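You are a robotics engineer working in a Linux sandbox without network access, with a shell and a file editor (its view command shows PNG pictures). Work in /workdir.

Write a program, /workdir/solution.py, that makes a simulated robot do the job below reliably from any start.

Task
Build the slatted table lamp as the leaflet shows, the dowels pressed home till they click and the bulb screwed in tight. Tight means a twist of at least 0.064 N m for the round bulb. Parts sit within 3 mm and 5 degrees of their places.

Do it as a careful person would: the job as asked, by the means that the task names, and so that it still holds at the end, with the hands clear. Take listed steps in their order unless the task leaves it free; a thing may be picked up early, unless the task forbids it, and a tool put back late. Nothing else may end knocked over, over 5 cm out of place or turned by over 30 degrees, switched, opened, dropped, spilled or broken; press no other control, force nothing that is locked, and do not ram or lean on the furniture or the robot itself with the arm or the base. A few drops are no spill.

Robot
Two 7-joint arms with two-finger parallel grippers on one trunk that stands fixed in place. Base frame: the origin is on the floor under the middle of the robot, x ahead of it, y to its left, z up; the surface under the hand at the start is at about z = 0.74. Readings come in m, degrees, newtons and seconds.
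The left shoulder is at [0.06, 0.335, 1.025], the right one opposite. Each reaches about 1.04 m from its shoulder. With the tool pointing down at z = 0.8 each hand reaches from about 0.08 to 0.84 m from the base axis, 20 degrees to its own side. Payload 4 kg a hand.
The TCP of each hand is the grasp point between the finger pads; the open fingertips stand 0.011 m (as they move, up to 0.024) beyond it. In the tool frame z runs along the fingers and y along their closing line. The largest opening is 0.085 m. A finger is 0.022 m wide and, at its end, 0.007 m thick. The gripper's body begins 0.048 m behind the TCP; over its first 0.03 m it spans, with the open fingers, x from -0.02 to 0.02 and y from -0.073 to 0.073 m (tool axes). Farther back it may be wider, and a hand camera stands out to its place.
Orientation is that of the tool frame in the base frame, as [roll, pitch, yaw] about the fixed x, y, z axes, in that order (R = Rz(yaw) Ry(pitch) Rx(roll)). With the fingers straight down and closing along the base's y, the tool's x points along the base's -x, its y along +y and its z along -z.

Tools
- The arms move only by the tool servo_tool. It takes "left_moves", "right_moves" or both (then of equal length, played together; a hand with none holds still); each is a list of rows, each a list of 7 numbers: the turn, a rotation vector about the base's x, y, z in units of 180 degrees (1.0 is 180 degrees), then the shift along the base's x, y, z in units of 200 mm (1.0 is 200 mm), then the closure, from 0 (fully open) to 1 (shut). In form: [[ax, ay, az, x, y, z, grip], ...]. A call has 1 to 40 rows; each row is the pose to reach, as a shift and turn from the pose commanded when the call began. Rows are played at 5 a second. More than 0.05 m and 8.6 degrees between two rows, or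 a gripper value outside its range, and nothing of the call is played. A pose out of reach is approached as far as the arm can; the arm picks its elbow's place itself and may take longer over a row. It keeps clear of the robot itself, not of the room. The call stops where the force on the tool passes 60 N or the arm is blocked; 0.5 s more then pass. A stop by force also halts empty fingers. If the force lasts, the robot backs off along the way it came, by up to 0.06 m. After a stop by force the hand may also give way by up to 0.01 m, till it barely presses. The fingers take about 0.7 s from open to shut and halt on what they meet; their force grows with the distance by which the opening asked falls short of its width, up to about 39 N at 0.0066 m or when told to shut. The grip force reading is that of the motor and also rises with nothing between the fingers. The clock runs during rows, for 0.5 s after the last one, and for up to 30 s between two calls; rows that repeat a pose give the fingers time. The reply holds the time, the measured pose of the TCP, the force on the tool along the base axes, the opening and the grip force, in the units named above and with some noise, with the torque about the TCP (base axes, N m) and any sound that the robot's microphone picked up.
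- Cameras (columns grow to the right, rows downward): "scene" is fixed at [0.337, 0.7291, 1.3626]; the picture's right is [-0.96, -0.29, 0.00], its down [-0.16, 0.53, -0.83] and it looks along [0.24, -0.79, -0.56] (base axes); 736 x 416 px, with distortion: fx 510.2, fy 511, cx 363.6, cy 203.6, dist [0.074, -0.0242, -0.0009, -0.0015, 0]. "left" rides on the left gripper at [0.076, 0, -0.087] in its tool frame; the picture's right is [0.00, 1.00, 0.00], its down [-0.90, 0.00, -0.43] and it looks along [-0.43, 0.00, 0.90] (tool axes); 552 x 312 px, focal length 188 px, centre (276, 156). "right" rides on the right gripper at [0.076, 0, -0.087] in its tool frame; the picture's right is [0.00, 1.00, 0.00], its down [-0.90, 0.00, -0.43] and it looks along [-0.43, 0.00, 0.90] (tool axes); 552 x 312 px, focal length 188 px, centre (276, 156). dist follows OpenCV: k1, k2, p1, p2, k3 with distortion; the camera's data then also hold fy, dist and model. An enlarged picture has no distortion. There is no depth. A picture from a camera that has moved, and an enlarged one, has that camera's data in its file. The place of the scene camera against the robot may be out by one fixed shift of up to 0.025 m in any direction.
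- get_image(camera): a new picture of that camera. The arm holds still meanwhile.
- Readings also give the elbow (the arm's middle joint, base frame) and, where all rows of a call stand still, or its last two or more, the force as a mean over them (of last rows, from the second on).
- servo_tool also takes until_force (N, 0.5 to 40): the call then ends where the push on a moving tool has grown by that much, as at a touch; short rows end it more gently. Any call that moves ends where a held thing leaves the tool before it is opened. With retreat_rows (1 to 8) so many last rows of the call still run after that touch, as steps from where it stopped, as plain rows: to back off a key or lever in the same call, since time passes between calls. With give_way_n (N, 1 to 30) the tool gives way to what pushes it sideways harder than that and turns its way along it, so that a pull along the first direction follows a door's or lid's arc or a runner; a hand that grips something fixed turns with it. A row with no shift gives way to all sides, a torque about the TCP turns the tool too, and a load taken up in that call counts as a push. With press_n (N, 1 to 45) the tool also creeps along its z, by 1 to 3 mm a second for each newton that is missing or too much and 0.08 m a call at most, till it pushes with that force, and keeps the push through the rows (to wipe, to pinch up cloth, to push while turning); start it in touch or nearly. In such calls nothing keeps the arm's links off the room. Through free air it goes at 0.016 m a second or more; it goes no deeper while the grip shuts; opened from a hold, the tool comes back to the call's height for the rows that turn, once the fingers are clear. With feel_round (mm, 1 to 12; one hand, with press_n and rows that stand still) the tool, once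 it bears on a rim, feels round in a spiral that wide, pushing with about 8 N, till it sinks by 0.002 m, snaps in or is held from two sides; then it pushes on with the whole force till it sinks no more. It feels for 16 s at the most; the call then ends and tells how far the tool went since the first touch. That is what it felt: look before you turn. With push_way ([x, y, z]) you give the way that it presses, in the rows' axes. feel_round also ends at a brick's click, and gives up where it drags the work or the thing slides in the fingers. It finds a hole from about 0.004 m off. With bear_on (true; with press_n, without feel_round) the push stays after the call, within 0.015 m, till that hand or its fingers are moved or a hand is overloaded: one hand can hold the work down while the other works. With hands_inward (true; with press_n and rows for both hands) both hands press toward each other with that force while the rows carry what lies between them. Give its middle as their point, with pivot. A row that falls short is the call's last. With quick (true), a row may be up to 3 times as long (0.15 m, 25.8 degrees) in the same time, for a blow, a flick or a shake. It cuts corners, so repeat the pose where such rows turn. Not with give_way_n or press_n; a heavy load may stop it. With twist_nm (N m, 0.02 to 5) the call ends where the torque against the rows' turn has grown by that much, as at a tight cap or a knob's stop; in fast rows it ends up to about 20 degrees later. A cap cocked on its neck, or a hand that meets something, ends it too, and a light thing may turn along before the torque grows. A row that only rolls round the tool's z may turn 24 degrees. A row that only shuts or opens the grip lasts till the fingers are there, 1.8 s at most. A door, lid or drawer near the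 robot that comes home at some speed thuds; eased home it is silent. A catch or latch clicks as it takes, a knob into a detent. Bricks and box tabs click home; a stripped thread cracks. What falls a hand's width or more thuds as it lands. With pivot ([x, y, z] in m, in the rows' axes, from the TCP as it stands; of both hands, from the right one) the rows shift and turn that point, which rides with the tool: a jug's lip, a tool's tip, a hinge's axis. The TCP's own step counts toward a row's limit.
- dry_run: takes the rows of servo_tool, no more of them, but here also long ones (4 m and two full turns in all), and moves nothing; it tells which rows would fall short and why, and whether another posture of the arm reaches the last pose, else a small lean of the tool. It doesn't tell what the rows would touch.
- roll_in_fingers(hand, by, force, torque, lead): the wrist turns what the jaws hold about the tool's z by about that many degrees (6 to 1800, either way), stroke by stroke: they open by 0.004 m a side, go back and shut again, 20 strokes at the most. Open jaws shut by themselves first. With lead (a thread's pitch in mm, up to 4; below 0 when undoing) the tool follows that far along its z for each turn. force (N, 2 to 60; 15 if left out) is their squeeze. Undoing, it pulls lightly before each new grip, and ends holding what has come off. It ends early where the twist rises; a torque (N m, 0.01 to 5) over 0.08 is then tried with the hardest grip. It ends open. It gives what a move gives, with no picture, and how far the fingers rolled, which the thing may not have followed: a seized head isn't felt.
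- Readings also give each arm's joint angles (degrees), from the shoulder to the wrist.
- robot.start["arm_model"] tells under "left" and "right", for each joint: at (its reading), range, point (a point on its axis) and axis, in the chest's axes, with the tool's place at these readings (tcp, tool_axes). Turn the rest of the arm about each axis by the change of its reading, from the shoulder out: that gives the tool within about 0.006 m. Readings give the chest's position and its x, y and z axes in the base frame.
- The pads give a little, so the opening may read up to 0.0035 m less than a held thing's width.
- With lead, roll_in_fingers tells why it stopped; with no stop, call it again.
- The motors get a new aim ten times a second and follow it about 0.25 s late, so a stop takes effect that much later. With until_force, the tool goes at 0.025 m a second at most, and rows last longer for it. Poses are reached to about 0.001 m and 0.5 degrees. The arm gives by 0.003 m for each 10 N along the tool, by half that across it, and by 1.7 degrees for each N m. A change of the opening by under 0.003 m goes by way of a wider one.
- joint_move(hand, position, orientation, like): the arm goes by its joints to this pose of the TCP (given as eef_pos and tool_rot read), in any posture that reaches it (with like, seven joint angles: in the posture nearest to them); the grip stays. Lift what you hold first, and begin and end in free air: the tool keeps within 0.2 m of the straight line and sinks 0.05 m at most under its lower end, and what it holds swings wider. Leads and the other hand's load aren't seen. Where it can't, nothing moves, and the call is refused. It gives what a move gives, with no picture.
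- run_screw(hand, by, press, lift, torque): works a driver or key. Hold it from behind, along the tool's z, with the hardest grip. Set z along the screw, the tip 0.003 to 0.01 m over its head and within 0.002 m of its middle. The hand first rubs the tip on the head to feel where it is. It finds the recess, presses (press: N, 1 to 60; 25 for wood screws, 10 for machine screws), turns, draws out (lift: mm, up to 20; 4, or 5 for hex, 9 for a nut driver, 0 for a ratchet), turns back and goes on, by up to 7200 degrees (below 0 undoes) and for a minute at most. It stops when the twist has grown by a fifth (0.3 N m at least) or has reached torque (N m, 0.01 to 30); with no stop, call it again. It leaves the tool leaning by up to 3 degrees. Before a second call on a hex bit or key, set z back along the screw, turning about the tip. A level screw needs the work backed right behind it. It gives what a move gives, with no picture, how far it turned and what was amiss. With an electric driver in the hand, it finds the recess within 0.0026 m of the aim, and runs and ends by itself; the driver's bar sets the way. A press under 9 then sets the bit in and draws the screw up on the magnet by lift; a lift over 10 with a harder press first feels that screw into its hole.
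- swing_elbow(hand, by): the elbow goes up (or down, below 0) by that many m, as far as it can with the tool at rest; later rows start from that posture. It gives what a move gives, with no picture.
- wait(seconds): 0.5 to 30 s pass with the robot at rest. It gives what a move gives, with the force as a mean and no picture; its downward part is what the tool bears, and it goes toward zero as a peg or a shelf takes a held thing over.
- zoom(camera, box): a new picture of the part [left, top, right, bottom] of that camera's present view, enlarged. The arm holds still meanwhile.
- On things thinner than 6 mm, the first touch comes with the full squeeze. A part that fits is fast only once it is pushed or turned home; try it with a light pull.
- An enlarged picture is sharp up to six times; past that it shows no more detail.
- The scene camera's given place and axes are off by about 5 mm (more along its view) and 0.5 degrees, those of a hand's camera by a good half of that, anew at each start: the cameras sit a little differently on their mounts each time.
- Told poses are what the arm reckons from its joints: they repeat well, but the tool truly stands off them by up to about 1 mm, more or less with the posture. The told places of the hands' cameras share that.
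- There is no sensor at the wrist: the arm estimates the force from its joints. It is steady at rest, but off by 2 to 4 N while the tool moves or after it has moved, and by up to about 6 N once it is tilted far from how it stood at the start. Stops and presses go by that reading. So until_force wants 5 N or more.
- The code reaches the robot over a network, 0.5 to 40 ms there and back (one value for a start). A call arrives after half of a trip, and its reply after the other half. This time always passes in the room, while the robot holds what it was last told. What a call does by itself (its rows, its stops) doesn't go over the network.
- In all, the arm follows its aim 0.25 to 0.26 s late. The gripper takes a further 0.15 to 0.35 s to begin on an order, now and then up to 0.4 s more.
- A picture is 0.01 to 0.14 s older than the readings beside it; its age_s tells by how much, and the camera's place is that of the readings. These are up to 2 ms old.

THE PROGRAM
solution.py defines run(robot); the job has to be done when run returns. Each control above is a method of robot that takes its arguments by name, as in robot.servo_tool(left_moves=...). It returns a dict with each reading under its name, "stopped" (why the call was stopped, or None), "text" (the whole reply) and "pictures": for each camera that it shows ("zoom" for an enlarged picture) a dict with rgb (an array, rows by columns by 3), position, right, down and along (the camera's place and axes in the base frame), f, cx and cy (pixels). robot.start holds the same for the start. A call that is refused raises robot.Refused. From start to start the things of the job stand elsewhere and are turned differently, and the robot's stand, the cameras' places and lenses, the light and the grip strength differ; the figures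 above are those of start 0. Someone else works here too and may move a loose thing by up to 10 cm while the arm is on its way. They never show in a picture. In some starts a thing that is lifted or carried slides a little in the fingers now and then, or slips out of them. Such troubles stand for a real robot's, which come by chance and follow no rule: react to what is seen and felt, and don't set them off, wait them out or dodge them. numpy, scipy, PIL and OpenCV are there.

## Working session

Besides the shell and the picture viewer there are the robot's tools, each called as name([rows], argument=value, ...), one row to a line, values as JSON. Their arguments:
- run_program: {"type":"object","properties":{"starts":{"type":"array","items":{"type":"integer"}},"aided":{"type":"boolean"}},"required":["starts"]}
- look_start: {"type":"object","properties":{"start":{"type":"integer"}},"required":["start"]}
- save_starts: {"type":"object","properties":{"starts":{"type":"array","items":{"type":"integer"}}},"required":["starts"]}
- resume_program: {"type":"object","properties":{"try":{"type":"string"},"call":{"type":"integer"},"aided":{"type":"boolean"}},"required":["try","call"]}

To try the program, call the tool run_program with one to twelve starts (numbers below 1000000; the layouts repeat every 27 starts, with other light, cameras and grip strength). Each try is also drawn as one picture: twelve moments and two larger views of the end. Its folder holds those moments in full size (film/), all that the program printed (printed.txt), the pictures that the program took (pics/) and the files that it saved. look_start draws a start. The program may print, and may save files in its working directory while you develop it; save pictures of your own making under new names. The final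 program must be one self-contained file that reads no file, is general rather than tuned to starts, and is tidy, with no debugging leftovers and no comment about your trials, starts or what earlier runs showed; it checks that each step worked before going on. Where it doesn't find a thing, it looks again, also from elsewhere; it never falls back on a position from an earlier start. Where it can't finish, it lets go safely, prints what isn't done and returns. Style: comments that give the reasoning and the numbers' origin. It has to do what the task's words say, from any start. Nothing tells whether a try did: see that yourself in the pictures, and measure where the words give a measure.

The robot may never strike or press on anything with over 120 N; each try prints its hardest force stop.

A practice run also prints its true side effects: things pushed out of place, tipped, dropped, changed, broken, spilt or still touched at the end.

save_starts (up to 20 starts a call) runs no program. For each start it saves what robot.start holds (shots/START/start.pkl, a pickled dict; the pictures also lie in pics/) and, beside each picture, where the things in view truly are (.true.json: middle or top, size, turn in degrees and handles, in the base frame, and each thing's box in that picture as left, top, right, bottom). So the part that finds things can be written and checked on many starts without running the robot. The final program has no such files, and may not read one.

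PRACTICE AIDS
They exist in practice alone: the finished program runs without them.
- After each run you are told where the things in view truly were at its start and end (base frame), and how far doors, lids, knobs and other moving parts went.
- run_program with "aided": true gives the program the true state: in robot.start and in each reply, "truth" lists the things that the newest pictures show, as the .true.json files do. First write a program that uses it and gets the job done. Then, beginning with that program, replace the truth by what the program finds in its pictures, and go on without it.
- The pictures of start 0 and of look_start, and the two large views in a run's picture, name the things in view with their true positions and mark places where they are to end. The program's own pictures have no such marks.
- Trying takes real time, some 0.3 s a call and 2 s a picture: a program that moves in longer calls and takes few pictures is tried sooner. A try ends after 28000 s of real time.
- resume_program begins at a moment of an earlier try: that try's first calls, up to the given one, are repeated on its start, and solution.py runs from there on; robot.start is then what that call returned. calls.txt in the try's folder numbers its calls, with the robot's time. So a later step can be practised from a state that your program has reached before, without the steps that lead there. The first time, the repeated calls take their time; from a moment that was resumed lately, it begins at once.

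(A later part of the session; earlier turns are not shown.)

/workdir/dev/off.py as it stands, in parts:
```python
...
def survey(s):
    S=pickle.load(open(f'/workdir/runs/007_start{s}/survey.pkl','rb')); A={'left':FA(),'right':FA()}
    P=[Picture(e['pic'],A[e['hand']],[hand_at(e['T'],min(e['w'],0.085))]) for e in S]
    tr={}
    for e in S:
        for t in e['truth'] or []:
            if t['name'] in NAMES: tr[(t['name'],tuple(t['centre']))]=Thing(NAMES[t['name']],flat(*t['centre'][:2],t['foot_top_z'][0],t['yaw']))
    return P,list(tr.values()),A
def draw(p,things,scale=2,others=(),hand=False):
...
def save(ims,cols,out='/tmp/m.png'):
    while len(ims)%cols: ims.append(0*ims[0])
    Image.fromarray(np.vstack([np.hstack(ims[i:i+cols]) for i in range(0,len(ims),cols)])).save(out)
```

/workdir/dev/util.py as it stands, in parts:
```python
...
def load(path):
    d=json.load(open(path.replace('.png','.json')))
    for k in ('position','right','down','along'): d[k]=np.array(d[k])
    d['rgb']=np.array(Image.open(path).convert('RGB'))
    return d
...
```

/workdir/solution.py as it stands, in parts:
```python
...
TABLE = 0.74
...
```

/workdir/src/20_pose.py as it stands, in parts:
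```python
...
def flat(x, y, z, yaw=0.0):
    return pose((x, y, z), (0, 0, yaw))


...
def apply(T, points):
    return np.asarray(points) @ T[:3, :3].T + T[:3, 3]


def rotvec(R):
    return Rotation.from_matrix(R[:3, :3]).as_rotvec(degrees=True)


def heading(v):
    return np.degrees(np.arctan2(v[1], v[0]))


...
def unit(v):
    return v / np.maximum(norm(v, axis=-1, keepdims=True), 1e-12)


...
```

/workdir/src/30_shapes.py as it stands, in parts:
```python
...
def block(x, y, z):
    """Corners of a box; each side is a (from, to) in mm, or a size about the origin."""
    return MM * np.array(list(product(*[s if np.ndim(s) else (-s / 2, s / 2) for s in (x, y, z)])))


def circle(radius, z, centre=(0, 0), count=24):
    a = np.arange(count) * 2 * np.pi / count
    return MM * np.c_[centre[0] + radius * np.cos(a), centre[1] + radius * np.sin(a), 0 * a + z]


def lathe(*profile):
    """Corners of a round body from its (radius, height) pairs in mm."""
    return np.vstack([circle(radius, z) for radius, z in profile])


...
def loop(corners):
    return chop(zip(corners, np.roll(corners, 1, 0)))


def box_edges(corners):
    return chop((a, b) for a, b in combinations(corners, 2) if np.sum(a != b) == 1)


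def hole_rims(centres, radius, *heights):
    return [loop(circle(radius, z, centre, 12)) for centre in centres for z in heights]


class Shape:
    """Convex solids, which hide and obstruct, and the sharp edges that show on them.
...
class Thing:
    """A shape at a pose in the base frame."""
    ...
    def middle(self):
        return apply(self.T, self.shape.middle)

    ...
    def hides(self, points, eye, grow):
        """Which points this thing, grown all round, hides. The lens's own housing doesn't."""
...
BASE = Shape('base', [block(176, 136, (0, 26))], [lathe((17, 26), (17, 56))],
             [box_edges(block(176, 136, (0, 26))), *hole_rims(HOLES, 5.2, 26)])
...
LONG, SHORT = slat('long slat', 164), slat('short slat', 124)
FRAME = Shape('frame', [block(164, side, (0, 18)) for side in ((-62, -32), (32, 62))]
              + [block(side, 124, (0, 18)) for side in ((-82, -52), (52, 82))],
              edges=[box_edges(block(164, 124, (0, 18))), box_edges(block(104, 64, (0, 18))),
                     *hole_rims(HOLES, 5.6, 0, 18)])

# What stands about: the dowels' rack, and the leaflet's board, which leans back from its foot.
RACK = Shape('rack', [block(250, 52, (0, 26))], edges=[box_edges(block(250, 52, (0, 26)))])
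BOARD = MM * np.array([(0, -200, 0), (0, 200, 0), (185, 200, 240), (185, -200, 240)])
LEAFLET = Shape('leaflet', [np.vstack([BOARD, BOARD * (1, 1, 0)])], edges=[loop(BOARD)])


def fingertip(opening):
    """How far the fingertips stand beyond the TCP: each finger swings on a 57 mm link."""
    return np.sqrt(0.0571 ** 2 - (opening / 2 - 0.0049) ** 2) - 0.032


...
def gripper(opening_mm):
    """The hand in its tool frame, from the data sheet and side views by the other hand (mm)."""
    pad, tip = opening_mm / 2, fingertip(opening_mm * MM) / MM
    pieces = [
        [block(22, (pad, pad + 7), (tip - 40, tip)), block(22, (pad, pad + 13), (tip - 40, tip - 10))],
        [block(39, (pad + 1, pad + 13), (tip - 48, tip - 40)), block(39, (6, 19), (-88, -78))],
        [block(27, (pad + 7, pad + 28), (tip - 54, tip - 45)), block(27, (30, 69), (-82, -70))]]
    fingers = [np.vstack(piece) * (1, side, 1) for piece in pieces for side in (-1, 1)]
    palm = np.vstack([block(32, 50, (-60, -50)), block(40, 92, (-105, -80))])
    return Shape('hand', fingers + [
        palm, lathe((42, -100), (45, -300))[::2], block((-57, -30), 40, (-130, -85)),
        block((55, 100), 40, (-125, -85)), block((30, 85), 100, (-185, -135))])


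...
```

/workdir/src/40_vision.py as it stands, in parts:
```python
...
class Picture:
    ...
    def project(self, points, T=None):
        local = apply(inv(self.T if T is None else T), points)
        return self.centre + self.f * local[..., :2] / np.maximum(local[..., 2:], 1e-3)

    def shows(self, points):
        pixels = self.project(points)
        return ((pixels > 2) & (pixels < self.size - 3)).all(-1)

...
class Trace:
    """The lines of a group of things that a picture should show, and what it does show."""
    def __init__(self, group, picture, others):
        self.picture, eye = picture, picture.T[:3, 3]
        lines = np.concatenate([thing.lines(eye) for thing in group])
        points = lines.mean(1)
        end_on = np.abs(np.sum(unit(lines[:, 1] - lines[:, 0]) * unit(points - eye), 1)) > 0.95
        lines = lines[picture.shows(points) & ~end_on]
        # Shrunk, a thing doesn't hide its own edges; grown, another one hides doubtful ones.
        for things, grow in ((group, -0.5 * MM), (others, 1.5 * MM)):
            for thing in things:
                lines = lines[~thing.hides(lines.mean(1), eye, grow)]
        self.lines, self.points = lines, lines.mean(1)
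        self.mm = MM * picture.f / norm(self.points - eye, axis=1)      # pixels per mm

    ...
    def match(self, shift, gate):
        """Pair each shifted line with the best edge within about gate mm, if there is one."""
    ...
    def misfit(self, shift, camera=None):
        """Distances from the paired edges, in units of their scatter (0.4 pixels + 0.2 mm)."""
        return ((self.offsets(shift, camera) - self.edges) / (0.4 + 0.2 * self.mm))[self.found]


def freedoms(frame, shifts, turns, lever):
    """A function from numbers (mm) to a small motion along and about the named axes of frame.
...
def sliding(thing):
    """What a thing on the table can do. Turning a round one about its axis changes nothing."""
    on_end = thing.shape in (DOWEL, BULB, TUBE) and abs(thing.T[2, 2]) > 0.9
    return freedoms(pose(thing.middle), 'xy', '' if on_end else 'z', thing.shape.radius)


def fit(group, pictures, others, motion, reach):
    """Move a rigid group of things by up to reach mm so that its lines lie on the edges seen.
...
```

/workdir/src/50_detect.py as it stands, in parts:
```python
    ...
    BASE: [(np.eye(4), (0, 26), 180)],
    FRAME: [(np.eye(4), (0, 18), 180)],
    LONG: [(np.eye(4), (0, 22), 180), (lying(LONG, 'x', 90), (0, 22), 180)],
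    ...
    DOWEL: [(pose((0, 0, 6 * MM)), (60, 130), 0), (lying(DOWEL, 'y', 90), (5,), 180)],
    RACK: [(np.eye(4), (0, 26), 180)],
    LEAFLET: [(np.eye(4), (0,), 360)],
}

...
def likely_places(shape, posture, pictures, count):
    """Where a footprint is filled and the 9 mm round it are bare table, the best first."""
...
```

View /tmp/m.png

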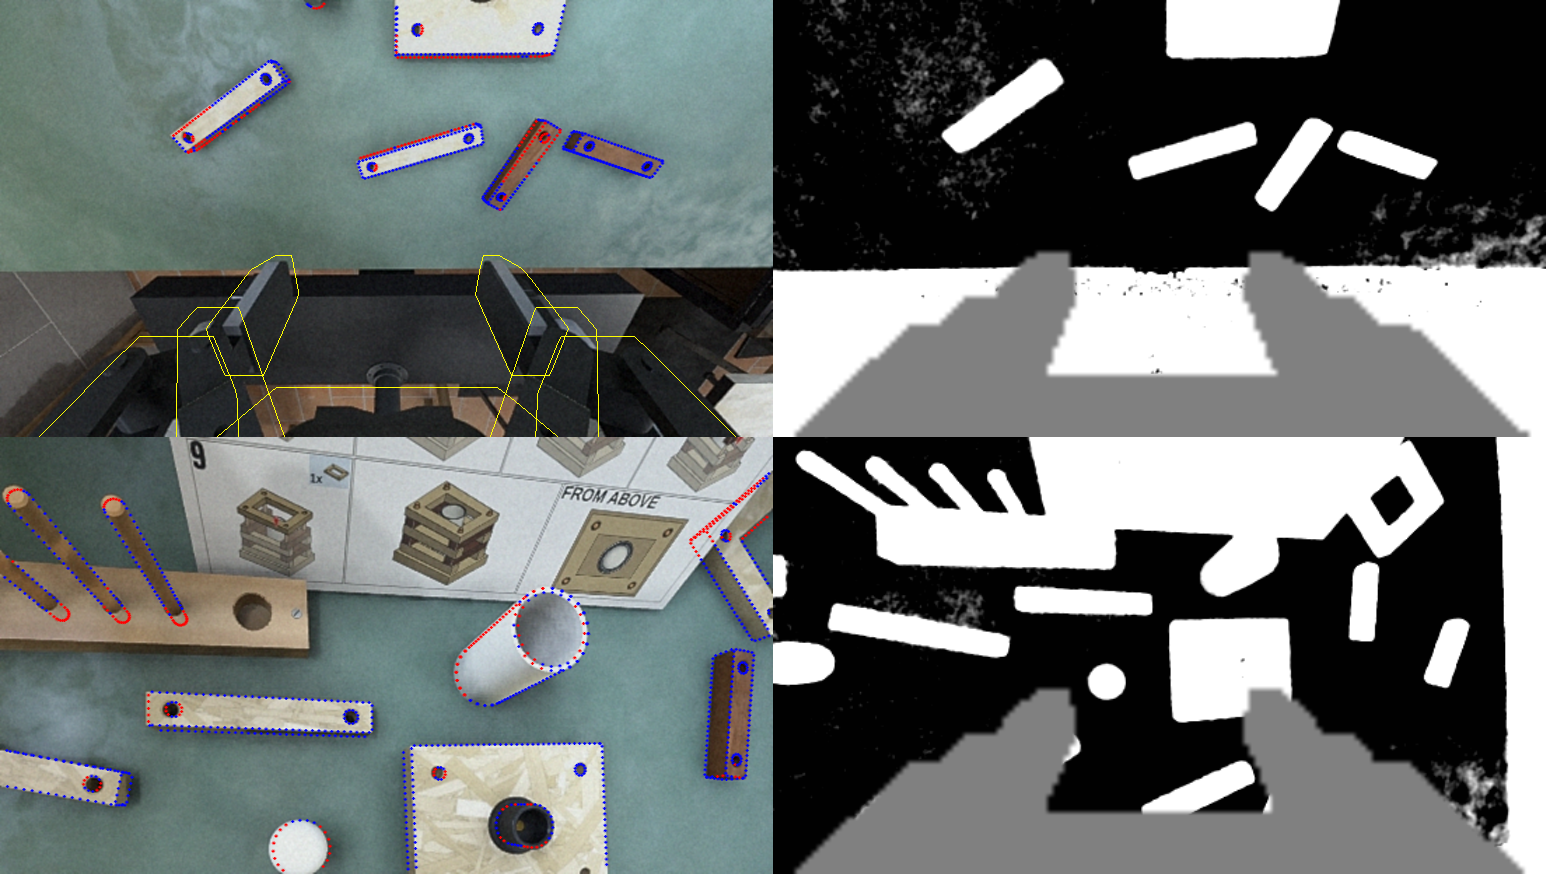

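```bash
cd /workdir; cat > /tmp/a.py <<'E'
exec(open('/workdir/dev/off.py').read())
def best_views(t,P,n=3):
    P=[p for p in P if p.shows(t.middle) and not any(h.hides(t.middle[None],p.T[:3,3],0)[0] for h in p.in_front)]
    return sorted(P,key=lambda p:norm(p.T[:3,3]-t.middle))[:n]
R={}
for s in range(27,39):
    P,T,A=survey(s); P=P[::2]; known=[]; t0=time.time()
    for shape,cnt in ((LEAFLET,1),(RACK,1),(BASE,1),(TUBE,1),(FRAME,1),(BULB,1),(DOWEL,4),(LONG,4),(SHORT,4)):
        C=[]
        for k,po in enumerate(POSTURES[shape]):
            for t,sc in likely_places(shape,po,P,cnt+8):
                if gap(t,known)<-0.008 and shape is not DOWEL: continue
                r=[]
                for p in best_views(t,P):
                    M,sup,n=fit([t],[p],known,sliding(t),10); r.append((sup,n,M))
                if not r: continue
                sup=sum(a*b for a,b,_ in r)/max(1,sum(b for a,b,_ in r)); t.T=max(r,key=lambda a:a[0]*a[1])[2]@t.T
                ok=any(o.shape is shape and norm(o.middle-t.middle)<0.009 for o in T) and k==0
                C.append((sup+sc,sup,sc,ok,k,t))
        C.sort(key=lambda c:-c[0])
        if shape in(LEAFLET,RACK): print(s,shape.name,[(round(c[1],2),round(float(c[2]),2),c[5].T[:2,3].round(3).tolist(),round(heading(c[5].T[:3,0]))) for c in C[:2]]); known.append(C[0][5]); continue
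        for c in C:
            same=any(o.shape is shape and norm(o.middle-c[5].middle)<0.009 for o in T)
            R.setdefault((shape.name,'T' if c[3] else ('side' if same else 'F')+str(c[4])),[]).append((round(c[0],2),round(c[1],2),round(float(c[2]),2),s,c[5].middle[:2].round(2).tolist()))
        known+=[c[5] for c in C if c[3]]
    print('time',round(time.time()-t0,1))
for k,v in sorted(R.items()):
    v.sort(reverse=k[1]!='T'); print(k,len(v),v[:3])
E
python3 /tmp/a.py
```

```text
27 leaflet [(np.float64(0.29), 0.46, [0.803, -0.21], 178), (np.float64(0.26), 0.45, [0.611, -0.198], -3)]
27 rack [(np.float64(0.88), 0.6, [0.772, 0.238], 90), (np.float64(0.58), 0.49, [0.733, 0.593], 90)]
time 8.1
28 leaflet [(np.float64(0.35), 0.45, [0.676, 0.033], 175), (np.float64(0.31), 0.42, [0.669, -0.045], 175)]
28 rack [(np.float64(0.78), 0.59, [0.775, 0.141], 90), (np.float64(0.52), 0.69, [0.732, 0.495], 90)]
time 7.6
29 leaflet [(np.float64(1.0), 0.44, [0.714, -0.726], 90), (np.float64(0.92), 0.49, [0.706, -0.548], -90)]
29 rack [(np.float64(0.77), 0.52, [0.774, 0.349], 90), (np.float64(0.49), 0.41, [0.864, -0.033], 90)]
time 7.8
30 leaflet [(np.float64(1.0), 0.46, [0.714, -0.725], 90), (np.float64(0.87), 0.49, [0.706, -0.546], -90)]
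30 rack [(np.float64(0.82), 0.56, [0.767, 0.337], 90), (np.float64(0.57), 0.38, [0.639, 0.011], 90)]
time 8.1
31 leaflet [(np.float64(0.17), 0.41, [0.54, 0.005], 0), (np.float64(0.16), 0.41, [0.724, 0.004], 172)]
31 rack [(np.float64(0.72), 0.58, [0.774, 0.239], 90), (np.float64(0.57), 0.49, [0.735, 0.595], 89)]
time 6.7
32 leaflet [(np.float64(0.2), 0.42, [0.541, -0.109], -42), (np.float64(0.18), 0.42, [0.662, -0.225], 137)]
32 rack [(np.float64(0.8), 0.52, [0.772, 0.186], 90), (np.float64(0.54), 0.64, [0.734, 0.542], 90)]
time 7.0
33 leaflet [(np.float64(0.29), 0.38, [0.668, -0.105], -180), (np.float64(0.16), 0.42, [0.69, -0.014], 173)]
33 rack [(np.float64(0.8), 0.5, [0.772, 0.192], 90), (np.float64(0.53), 0.63, [0.733, 0.546], 90)]
time 7.1
34 leaflet [(np.float64(0.17), 0.36, [0.591, -0.175], 99), (np.float64(0.17), 0.35, [0.403, -0.065], 26)]
34 rack [(np.float64(0.79), 0.49, [0.774, 0.194], 90), (np.float64(0.58), 0.61, [0.735, 0.548], 90)]
time 6.6
35 leaflet [(np.float64(0.14), 0.42, [0.678, 0.253], -9), (np.float64(0.12), 0.42, [0.846, 0.243], 168)]
35 rack [(np.float64(0.53), 0.46, [0.866, -0.184], 90), (np.float64(0.46), 0.39, [0.865, -0.072], 90)]
time 6.8
36 leaflet [(np.float64(0.26), 0.44, [0.747, 0.059], -85), (np.float64(0.26), 0.4, [0.796, -0.132], 179)]
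36 rack [(np.float64(0.78), 0.58, [0.771, 0.242], 90), (np.float64(0.57), 0.48, [0.733, 0.597], 90)]
time 7.7
37 leaflet [(np.float64(0.48), 0.35, [0.83, -0.045], 92), (np.float64(0.39), 0.44, [0.631, 0.13], -4)]
37 rack [(np.float64(0.58), 0.47, [0.736, 0.6], 90), (np.float64(0.27), 0.41, [0.447, 0.268], 106)]
time 7.9
38 leaflet [(np.float64(0.21), 0.38, [0.62, -0.25], 95), (np.float64(0.21), 0.38, [0.61, -0.079], -85)]
38 rack [(np.float64(0.51), 0.75, [0.733, 0.492], 90), (np.float64(0.75), 0.47, [0.772, 0.137], 91)]
time 8.2
('base', 'F0') 48 [(np.float64(0.98), np.float64(0.43), 0.56, 29, [0.75, -0.16]), (np.float64(0.95), np.float64(0.44), 0.51, 31, [0.83, -0.38]), (np.float64(0.95), np.float64(0.4), 0.54, 29, [0.43, -0.0])]
('base', 'T') 3 [(np.float64(1.39), np.float64(0.68), 0.71, 29, [0.45, 0.01]), (np.float64(1.45), np.float64(0.73), 0.72, 35, [0.63, -0.07]), (np.float64(1.71), np.float64(0.95), 0.76, 30, [0.6, 0.05])]
('bulb', 'F0') 87 [(np.float64(1.47), np.float64(0.87), 0.6, 35, [0.77, -0.21]), (np.float64(1.15), np.float64(0.49), 0.66, 27, [0.64, 0.43]), (np.float64(1.14), np.float64(0.65), 0.49, 33, [0.63, 0.48])]
('bulb', 'F1') 99 [(np.float64(1.26), np.float64(0.71), 0.55, 35, [0.63, 0.49]), (np.float64(1.17), np.float64(0.52), 0.66, 29, [0.73, -0.34]), (np.float64(1.17), np.float64(0.51), 0.66, 32, [0.61, -0.38])]
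('bulb', 'T') 9 [(np.float64(1.43), np.float64(0.86), 0.58, 28, [0.75, 0.29]), (np.float64(1.46), np.float64(0.87), 0.59, 31, [0.52, 0.28]), (np.float64(1.47), np.float64(0.82), 0.65, 32, [0.61, 0.25])]
('dowel', 'F0') 116 [(np.float64(1.59), np.float64(0.94), 0.64, 29, [0.77, 0.32]), (np.float64(1.56), np.float64(0.98), 0.58, 29, [0.78, 0.44]), (np.float64(1.49), np.float64(0.96), 0.53, 29, [0.78, 0.4])]
('dowel', 'F1') 144 [(np.float64(1.45), np.float64(1.0), 0.45, 32, [0.69, -0.44]), (np.float64(1.41), np.float64(1.0), 0.41, 32, [0.85, -0.46]), (np.float64(1.41), np.float64(0.97), 0.44, 35, [0.71, -0.46])]
('dowel', 'T') 28 [(np.float64(1.26), np.float64(0.82), 0.44, 38, [0.77, 0.15]), (np.float64(1.28), np.float64(0.68), 0.6, 37, [0.78, 0.33]), (np.float64(1.31), np.float64(0.78), 0.53, 38, [0.77, 0.23])]
('frame', 'F0') 55 [(np.float64(0.87), np.float64(0.56), 0.31, 33, [0.88, -0.39]), (np.float64(0.79), np.float64(0.49), 0.3, 30, [0.67, -0.14]), (np.float64(0.74), np.float64(0.42), 0.32, 28, [0.76, -0.43])]
('frame', 'T') 11 [(np.float64(1.33), np.float64(0.62), 0.71, 29, [0.74, -0.16]), (np.float64(1.34), np.float64(0.81), 0.52, 33, [0.88, -0.42]), (np.float64(1.44), np.float64(0.74), 0.7, 35, [0.79, -0.45])]
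('long slat', 'F0') 92 [(np.float64(1.48), np.float64(0.87), 0.61, 29, [0.41, 0.39]), (np.float64(1.39), np.float64(0.81), 0.58, 31, [0.79, 0.0]), (np.float64(1.36), np.float64(0.73), 0.64, 32, [0.6, -0.38])]
('long slat', 'F1') 85 [(np.float64(1.32), np.float64(0.77), 0.55, 29, [0.41, 0.39]), (np.float64(1.28), np.float64(0.68), 0.6, 32, [0.6, -0.38]), (np.float64(1.27), np.float64(0.72), 0.55, 37, [0.52, -0.4])]
('long slat', 'T') 37 [(np.float64(1.42), np.float64(0.87), 0.55, 32, [0.83, 0.31]), (np.float64(1.45), np.float64(0.88), 0.56, 29, [0.69, 0.37]), (np.float64(1.48), np.float64(0.94), 0.54, 38, [0.72, 0.14])]
('long slat', 'side1') 37 [(np.float64(1.64), np.float64(0.98), 0.66, 27, [0.69, 0.19]), (np.float64(1.59), np.float64(0.95), 0.64, 27, [0.56, 0.24]), (np.float64(1.58), np.float64(0.9), 0.68, 27, [0.41, -0.03])]
('short slat', 'F0') 41 [(np.float64(1.7), np.float64(1.0), 0.7, 27, [0.68, 0.21]), (np.float64(1.7), np.float64(1.0), 0.7, 27, [0.39, 0.15]), (np.float64(1.69), np.float64(1.0), 0.69, 31, [0.42, 0.11])]
('short slat', 'F1') 44 [(np.float64(1.55), np.float64(0.93), 0.62, 27, [0.68, 0.21]), (np.float64(1.52), np.float64(0.9), 0.63, 30, [0.4, 0.18]), (np.float64(1.48), np.float64(0.85), 0.63, 27, [0.39, 0.14])]
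('short slat', 'T') 45 [(np.float64(1.47), np.float64(0.83), 0.64, 35, [0.53, -0.24]), (np.float64(1.52), np.float64(0.91), 0.61, 35, [0.44, -0.06]), (np.float64(1.56), np.float64(0.91), 0.65, 34, [0.43, -0.47])]
('short slat', 'side1') 45 [(np.float64(1.66), np.float64(0.92), 0.74, 27, [0.55, -0.21]), (np.float64(1.63), np.float64(0.94), 0.69, 33, [0.42, -0.31]), (np.float64(1.62), np.float64(0.91), 0.71, 28, [0.52, -0.35])]
('tube shade', 'F0') 63 [(np.float64(0.82), np.float64(0.31), 0.51, 30, [0.73, 0.6]), (np.float64(0.78), np.float64(0.31), 0.47, 28, [0.73, 0.4]), (np.float64(0.77), np.float64(0.43), 0.33, 30, [0.86, -0.17])]
('tube shade', 'F1') 93 [(np.float64(1.11), np.float64(0.49), 0.62, 32, [0.72, 0.47]), (np.float64(1.06), np.float64(0.44), 0.63, 33, [0.72, 0.47]), (np.float64(1.04), np.float64(0.39), 0.65, 31, [0.74, 0.52])]
('tube shade', 'T') 11 [(np.float64(1.27), np.float64(0.78), 0.49, 34, [0.59, 0.06]), (np.float64(1.38), np.float64(0.9), 0.48, 27, [0.64, 0.06]), (np.float64(1.47), np.float64(0.85), 0.62, 35, [0.42, 0.02])]
```

```bash
cd /workdir; python3 - <<'E'
import re
s=open('src/30_shapes.py').read()
a=s.index("# What stands about"); b=s.index("def fingertip")
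s=s[:a]+"RACK = Shape('rack', [block(250, 52, (0, 26))], edges=[box_edges(block(250, 52, (0, 26)))])\n\n\n"+s[b:]
s=s.replace("block(32, 50, (-60, -50)), block(40, 92, (-105, -80))","block(30, 44, (-60, -50)), block(34, 92, (-105, -80))")
open('src/30_shapes.py','w').write(s)
s=open('src/50_detect.py').read()
s=s.replace("    LEAFLET: [(np.eye(4), (0,), 360)],\n","")
s=s.replace("    RACK: [(np.eye(4), (0, 26), 180)],\n","").replace("    FRAME: [","    RACK: [(np.eye(4), (0, 26), 180)],\n    FRAME: [")
open('src/50_detect.py','w').write(s)
E
cat >> src/40_vision.py <<'E'
def calibrate(arm, pictures, thing, others):
    """Find how the camera sits on its mount, from views of one thing from several sides.

    The told place is out by some 3 mm and 0.3 degrees: hence the lever of 3 mm / 0.3 degrees.
    """
    slide, mount = sliding(thing), freedoms(np.eye(4), 'xyz', 'xyz', 0.57)
    arm.mount, numbers = np.eye(4), np.zeros(9)
    traces = [Trace([thing], picture, [*others, *picture.in_front]) for picture in pictures]
    shifts = [fit([thing], [picture], others, slide, 12)[0] for picture in pictures]
    for gate in (2.0, 1.2, 1.0):
        for trace, shift in zip(traces, shifts):
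            trace.match(shift, gate)
        numbers = least_squares(lambda n: np.concatenate(
            [n[:6]] + [t.misfit(slide(n[6:]), t.picture.told @ mount(n[:6])) for t in traces]),
            numbers, loss='soft_l1', f_scale=2).x
        arm.mount, shifts = mount(numbers[:6]), [slide(numbers[6:])] * len(traces)
    thing.T = shifts[0] @ thing.T
    return np.concatenate([trace.found for trace in traces]).mean()


E
cat >> dev/off.py <<'E'
def calib_truth(P,T,A):
    mount=freedoms(np.eye(4),'xyz','xyz',0.57)
    for n,a in A.items():
        PP=[p for p in P if p.arm is a]; num=np.zeros(6)
        G=[t for t in T if t.shape in(BASE,LONG,SHORT,FRAME)]
        trs=[]
        for p in PP:
            for t in G:
                tr=Trace([t],p,[o for o in T+p.in_front if o is not t])
                if len(tr.lines)>40: trs.append((tr,fit([t],[p],T,sliding(t),8)[0]))
        for g in (1.5,1.0):
            for tr,M in trs: tr.match(M if g>1.2 else np.eye(4),g)
            num=least_squares(lambda n:np.concatenate([n]+[t.misfit(np.eye(4),t.picture.told@mount(n)) for t,_ in trs]),num,loss='soft_l1',f_scale=2).x
            a.mount=mount(num)
        a.num=num
def csurvey(s):
    P,T,A=survey(s); f=f'/tmp/cal{s}.pkl'
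    try: M=pickle.load(open(f,'rb'))
    except Exception: calib_truth(P,T,A); M={n:a.mount for n,a in A.items()}; pickle.dump(M,open(f,'wb')); print(s,[a.num.round(1) for a in A.values()])
    for n in A: A[n].mount=M[n]
    return P,T,A
E
cat > /tmp/a.py <<'E'
exec(open('/workdir/dev/off.py').read())
E={}
for s in range(27,39):
    P,T,A=csurvey(s)
    for t in T:
        for p in P[1::2]:
            if not p.shows(t.corners).all() or any(h.hides(t.corners,p.T[:3,3],0).any() for h in p.in_front): continue
            mo=sliding(t); M,sup,n=fit([t],[p],T,mo,6)
            E.setdefault(t.shape.name,[]).append([*((apply(M,t.middle)-t.middle)[:2]*1000),rotvec(M)[2],sup])
for k,v in E.items(): v=np.array(v); print(k,len(v),'rms',np.sqrt((v[:,:3]**2).mean(0)).round(2),'max',np.abs(v[:,:3]).max(0).round(1),'sup',np.percentile(v[:,3],[0,10,50]).round(2))
E
python3 /tmp/a.py
```

```text
27 [array([-0.1,  2.1,  2.4, -0.8, -3.7,  2.3]), array([-1.8,  2. ,  1.5, -2.3,  1. , -0.6])]
28 [array([ 1.5,  0.7, -3.1, -2. , -1.7,  3.2]), array([ 0.8,  4. , -2.1, -2.8,  1.6,  0. ])]
29 [array([ 1.2,  2. ,  9. , -0.3,  3.3,  4.4]), array([ 1.3,  2.3,  3. ,  1.2,  2. , -1.1])]
30 [array([-1.8, -2.2, -1.2,  1.6, -0.4, -1.1]), array([ 1.7,  4.4, -4.1, -0.9,  1.7,  0.7])]
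31 [array([-0.9,  2.3,  1.6, -1.9,  0.7, -0.5]), array([ 2.2, -0. , -5.3, -2.9,  0.6,  0.9])]
32 [array([-0.4,  0.9,  0.5, -0.7, -3.5, -1.1]), array([ 1.6,  0.8, -0.2, -0.2,  0.9, -1.9])]
33 [array([ 1.5, -0.4,  3.2, -1.7,  0. , -0.3]), array([-1. ,  0.6, -0.7, -0.1, -0.1,  0.5])]
34 [array([ 1.4, -0.4,  4.4, -3.4,  0.1, -0.1]), array([ 1. , -1.6, -3.7,  0.5,  4.1,  3.2])]
35 [array([ 1. , -1.2,  6.5, -2. , -4.1,  0.3]), array([ 1.7,  2.4,  1.6, -2.2,  1.3, -1.3])]
36 [array([ 4.4,  1.2, -1.4, -1.9, -2.3,  1.7]), array([-1. ,  0.7, -1.1,  1.4, -3.1, -0.1])]
37 [array([ 2.3,  2. ,  4.9, -2.3,  1.2,  0.6]), array([ 0.9,  0.7,  3.7, -1.1, -2. ,  1.1])]
38 [array([-1.2,  1.7, -0.2, -2.1, -2.8,  2.9]), array([ 0.6, -1.3, -3.7, -0.6,  1. , -0.3])]
base 6 rms [0.36 0.35 0.16] max [0.7 0.5 0.2] sup [0.91 0.92 0.94]
tube shade 20 rms [0.46 0.52 0.  ] max [0.9 1.1 0. ] sup [0.85 0.9  0.94]
long slat 62 rms [0.37 0.33 0.31] max [0.9 0.9 0.6] sup [0.75 0.92 0.99]
short slat 72 rms [0.45 0.43 0.28] max [1.6 1.  0.6] sup [0.77 0.92 0.97]
frame 14 rms [0.48 0.46 0.3 ] max [0.9 1.1 0.4] sup [0.54 0.57 0.6 ]
dowel 58 rms [1.54 1.63 0.  ] max [4.3 5.  0. ] sup [0.59 0.68 0.78]
bulb 20 rms [0.39 0.63 0.  ] max [0.8 1.2 0. ] sup [0.78 0.81 0.93]
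```

```bash
cd /workdir; cat > /tmp/a.py <<'E'
exec(open('/workdir/dev/off.py').read())
ims=[]
for s in (27,32,31):
    P,T,A=csurvey(s)
    d=[t for t in T if t.shape is DOWEL]; y=np.mean([t.middle[1] for t in d])
    r=Thing(RACK,flat(0.77,y-0.028,TABLE,90)); T.append(r)
    M,sup,n=fit([r],P[1::2],T,sliding(r),6); r.T=M@r.T; print(r.middle,y,sup)
    for t,k in (([t for t in T if t.shape is FRAME][0],11),(r,3)):
        p=P[k]; im=draw(p,T,3); u=np.int32(p.project(t.middle)*3); x0=np.clip(u[0]-375,0,1656-750); y0=np.clip(u[1]-220,0,936-440)
        ims.append(im[y0:y0+440,x0:x0+750])
save(ims,2)
E
python3 /tmp/a.py
```

```text
[0.7697 0.2393 0.753 ] 0.27 0.9169139465875371
[0.7696 0.1903 0.753 ] 0.22 0.9358288770053476
[0.7694 0.2393 0.753 ] 0.27 0.8973607038123167
```

View /tmp/m.png

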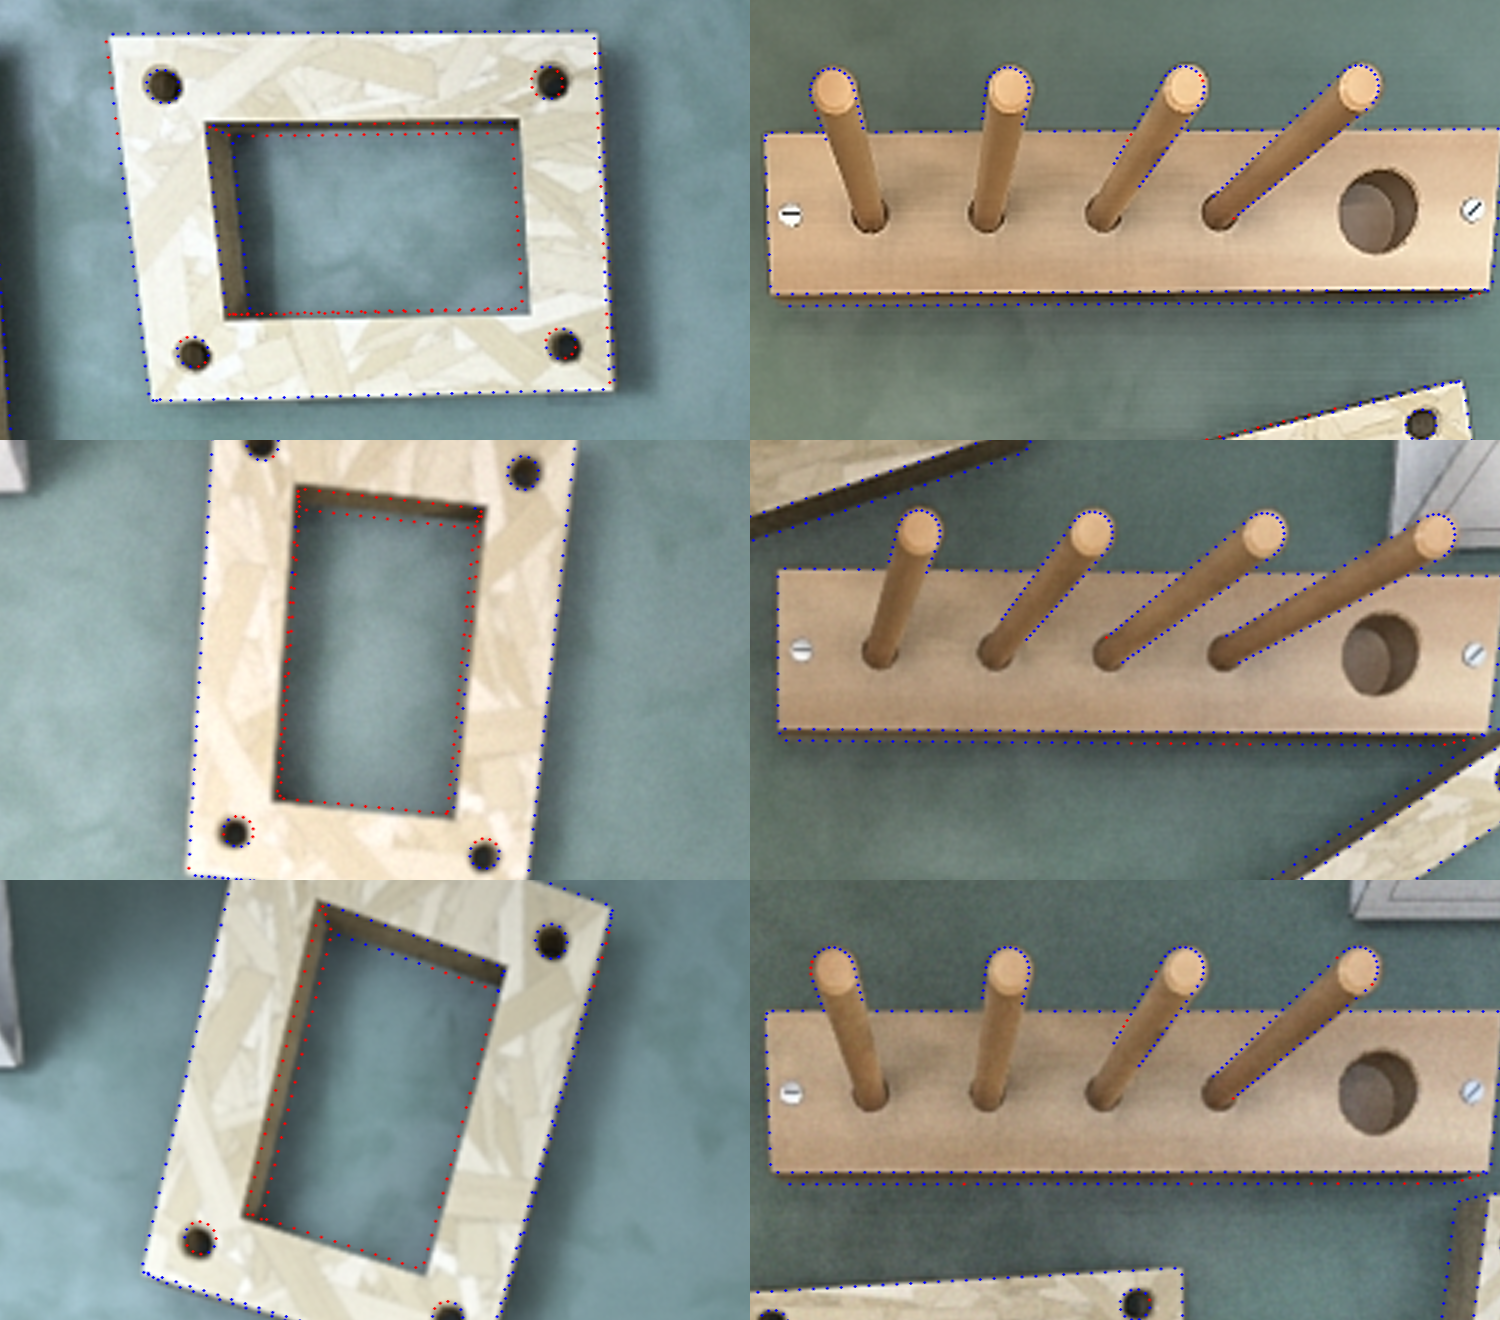

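```bash
cd /workdir; python3 - <<'E'
s=open('src/40_vision.py').read()
s=s.replace("""        points = lines.mean(1)
        end_on = np.abs(np.sum(unit(lines[:, 1] - lines[:, 0]) * unit(points - eye), 1)) > 0.95
        lines = lines[picture.shows(points) & ~end_on]
""","""        length = norm(np.diff(picture.project(lines), axis=1)[:, 0], axis=1)
        lines = lines[picture.shows(lines.mean(1)) & (length > 1)]
""")
open('src/40_vision.py','w').write(s)
E
cat > /tmp/a.py <<'E'
exec(open('/workdir/dev/off.py').read())
D=[csurvey(s) for s in range(27,39,2)]
def trial(shape,new):
    r=[]
    for P,T,A in D:
        for t in [t for t in T if t.shape is shape][:2]:
            for p in P[1::2]:
                if not p.shows(t.corners).all() or any(h.hides(t.corners,p.T[:3,3],0).any() for h in p.in_front): continue
                u=Thing(new,t.T); O=[o for o in T if o is not t]; M,sup,n=fit([u],[p],O,sliding(t),3); u.T=M@u.T
                tr=Trace([u],p,O+p.in_front); tr.match(np.eye(4),0.8); r.append((sup,np.abs(tr.edges/tr.mm)[tr.found].mean()))
    return np.mean(r,0).round(3)
def frame(a,b,r,h=18): return Shape('frame',[block(164, side, (0, h)) for side in ((-62, -b/2), (b/2, 62))]+[block(side, 124, (0, h)) for side in ((-82, -a/2), (a/2, 82))],edges=[box_edges(block(164, 124, (0, h))), box_edges(block(a, b, (0, h))),*hole_rims(HOLES, r, 0, h)])
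for a,b,r in ((106,66,5.6),(108,68,5.6),(110,70,5.6),(108,68,5.2),(108,68,6),(108,68,6.5)): print('frame',a,b,r,trial(FRAME,frame(a,b,r)))
for L,sh in ((164,LONG),(124,SHORT)):
  for r,w in ((5.2,24),(5.6,24),(6,24),(6.8,24),(5.6,24.6),(5.6,23.4)):
    body, holes = block(L, w, (0, 22)), [(s * (L / 2 - 17), 0) for s in (-1, 1)]
    print(L,r,w,trial(sh,Shape('s',[body], edges=[box_edges(body), *hole_rims(holes, r, 0, 22)])))
for r in (24.5,25,25.5): print('tube',r,trial(TUBE,Shape('t', rounds=[lathe((28, 0), (28, 104))],edges=[loop(circle(r, z)) for r in (r, 28) for z in (0, 104)])))
for r in (5.2,5.6,6): print('base',r,trial(BASE,Shape('base', [block(176, 136, (0, 26))], [lathe((17, 26), (17, 56))],[box_edges(block(176, 136, (0, 26))), *hole_rims(HOLES, r, 26)])))
for c,h in ((17,26),(22,33),(23,33),(24,32),(24,34)): print('collar',c,h,trial(BASE,Shape('base', [block(176, 136, (0, 26))], [lathe((17, 26), (17, 56)),lathe((c,26),(c,h+.1))],[box_edges(block(176, 136, (0, 26))), *hole_rims(HOLES, 5.2, 26)])))
E
python3 /tmp/a.py
```

```text
frame 106 66 5.6 [0.903 0.529]
frame 108 68 5.6 [0.927 0.329]
frame 110 70 5.6 [0.799 0.556]
frame 108 68 5.2 [0.926 0.327]
frame 108 68 6 [0.916 0.325]
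frame 108 68 6.5 [0.888 0.309]
164 5.2 24 [0.961 0.26 ]
164 5.6 24 [0.967 0.262]
164 6 24 [0.949 0.261]
164 6.8 24 [0.891 0.257]
164 5.6 24.6 [0.964 0.345]
164 5.6 23.4 [0.965 0.392]
124 5.2 24 [0.945 0.364]
124 5.6 24 [0.961 0.374]
124 6 24 [0.956 0.381]
124 6.8 24 [0.888 0.362]
124 5.6 24.6 [0.961 0.49 ]
124 5.6 23.4 [0.958 0.417]
tube 24.5 [0.952 0.296]
tube 25 [0.951 0.305]
tube 25.5 [0.893 0.355]
base 5.2 [0.938 0.37 ]
base 5.6 [0.92  0.353]
base 6 [0.9   0.333]
collar 17 26 [0.923 0.379]
collar 22 33 [0.908 0.37 ]
collar 23 33 [0.952 0.413]
collar 24 32 [0.956 0.345]
collar 24 34 [0.957 0.351]
```

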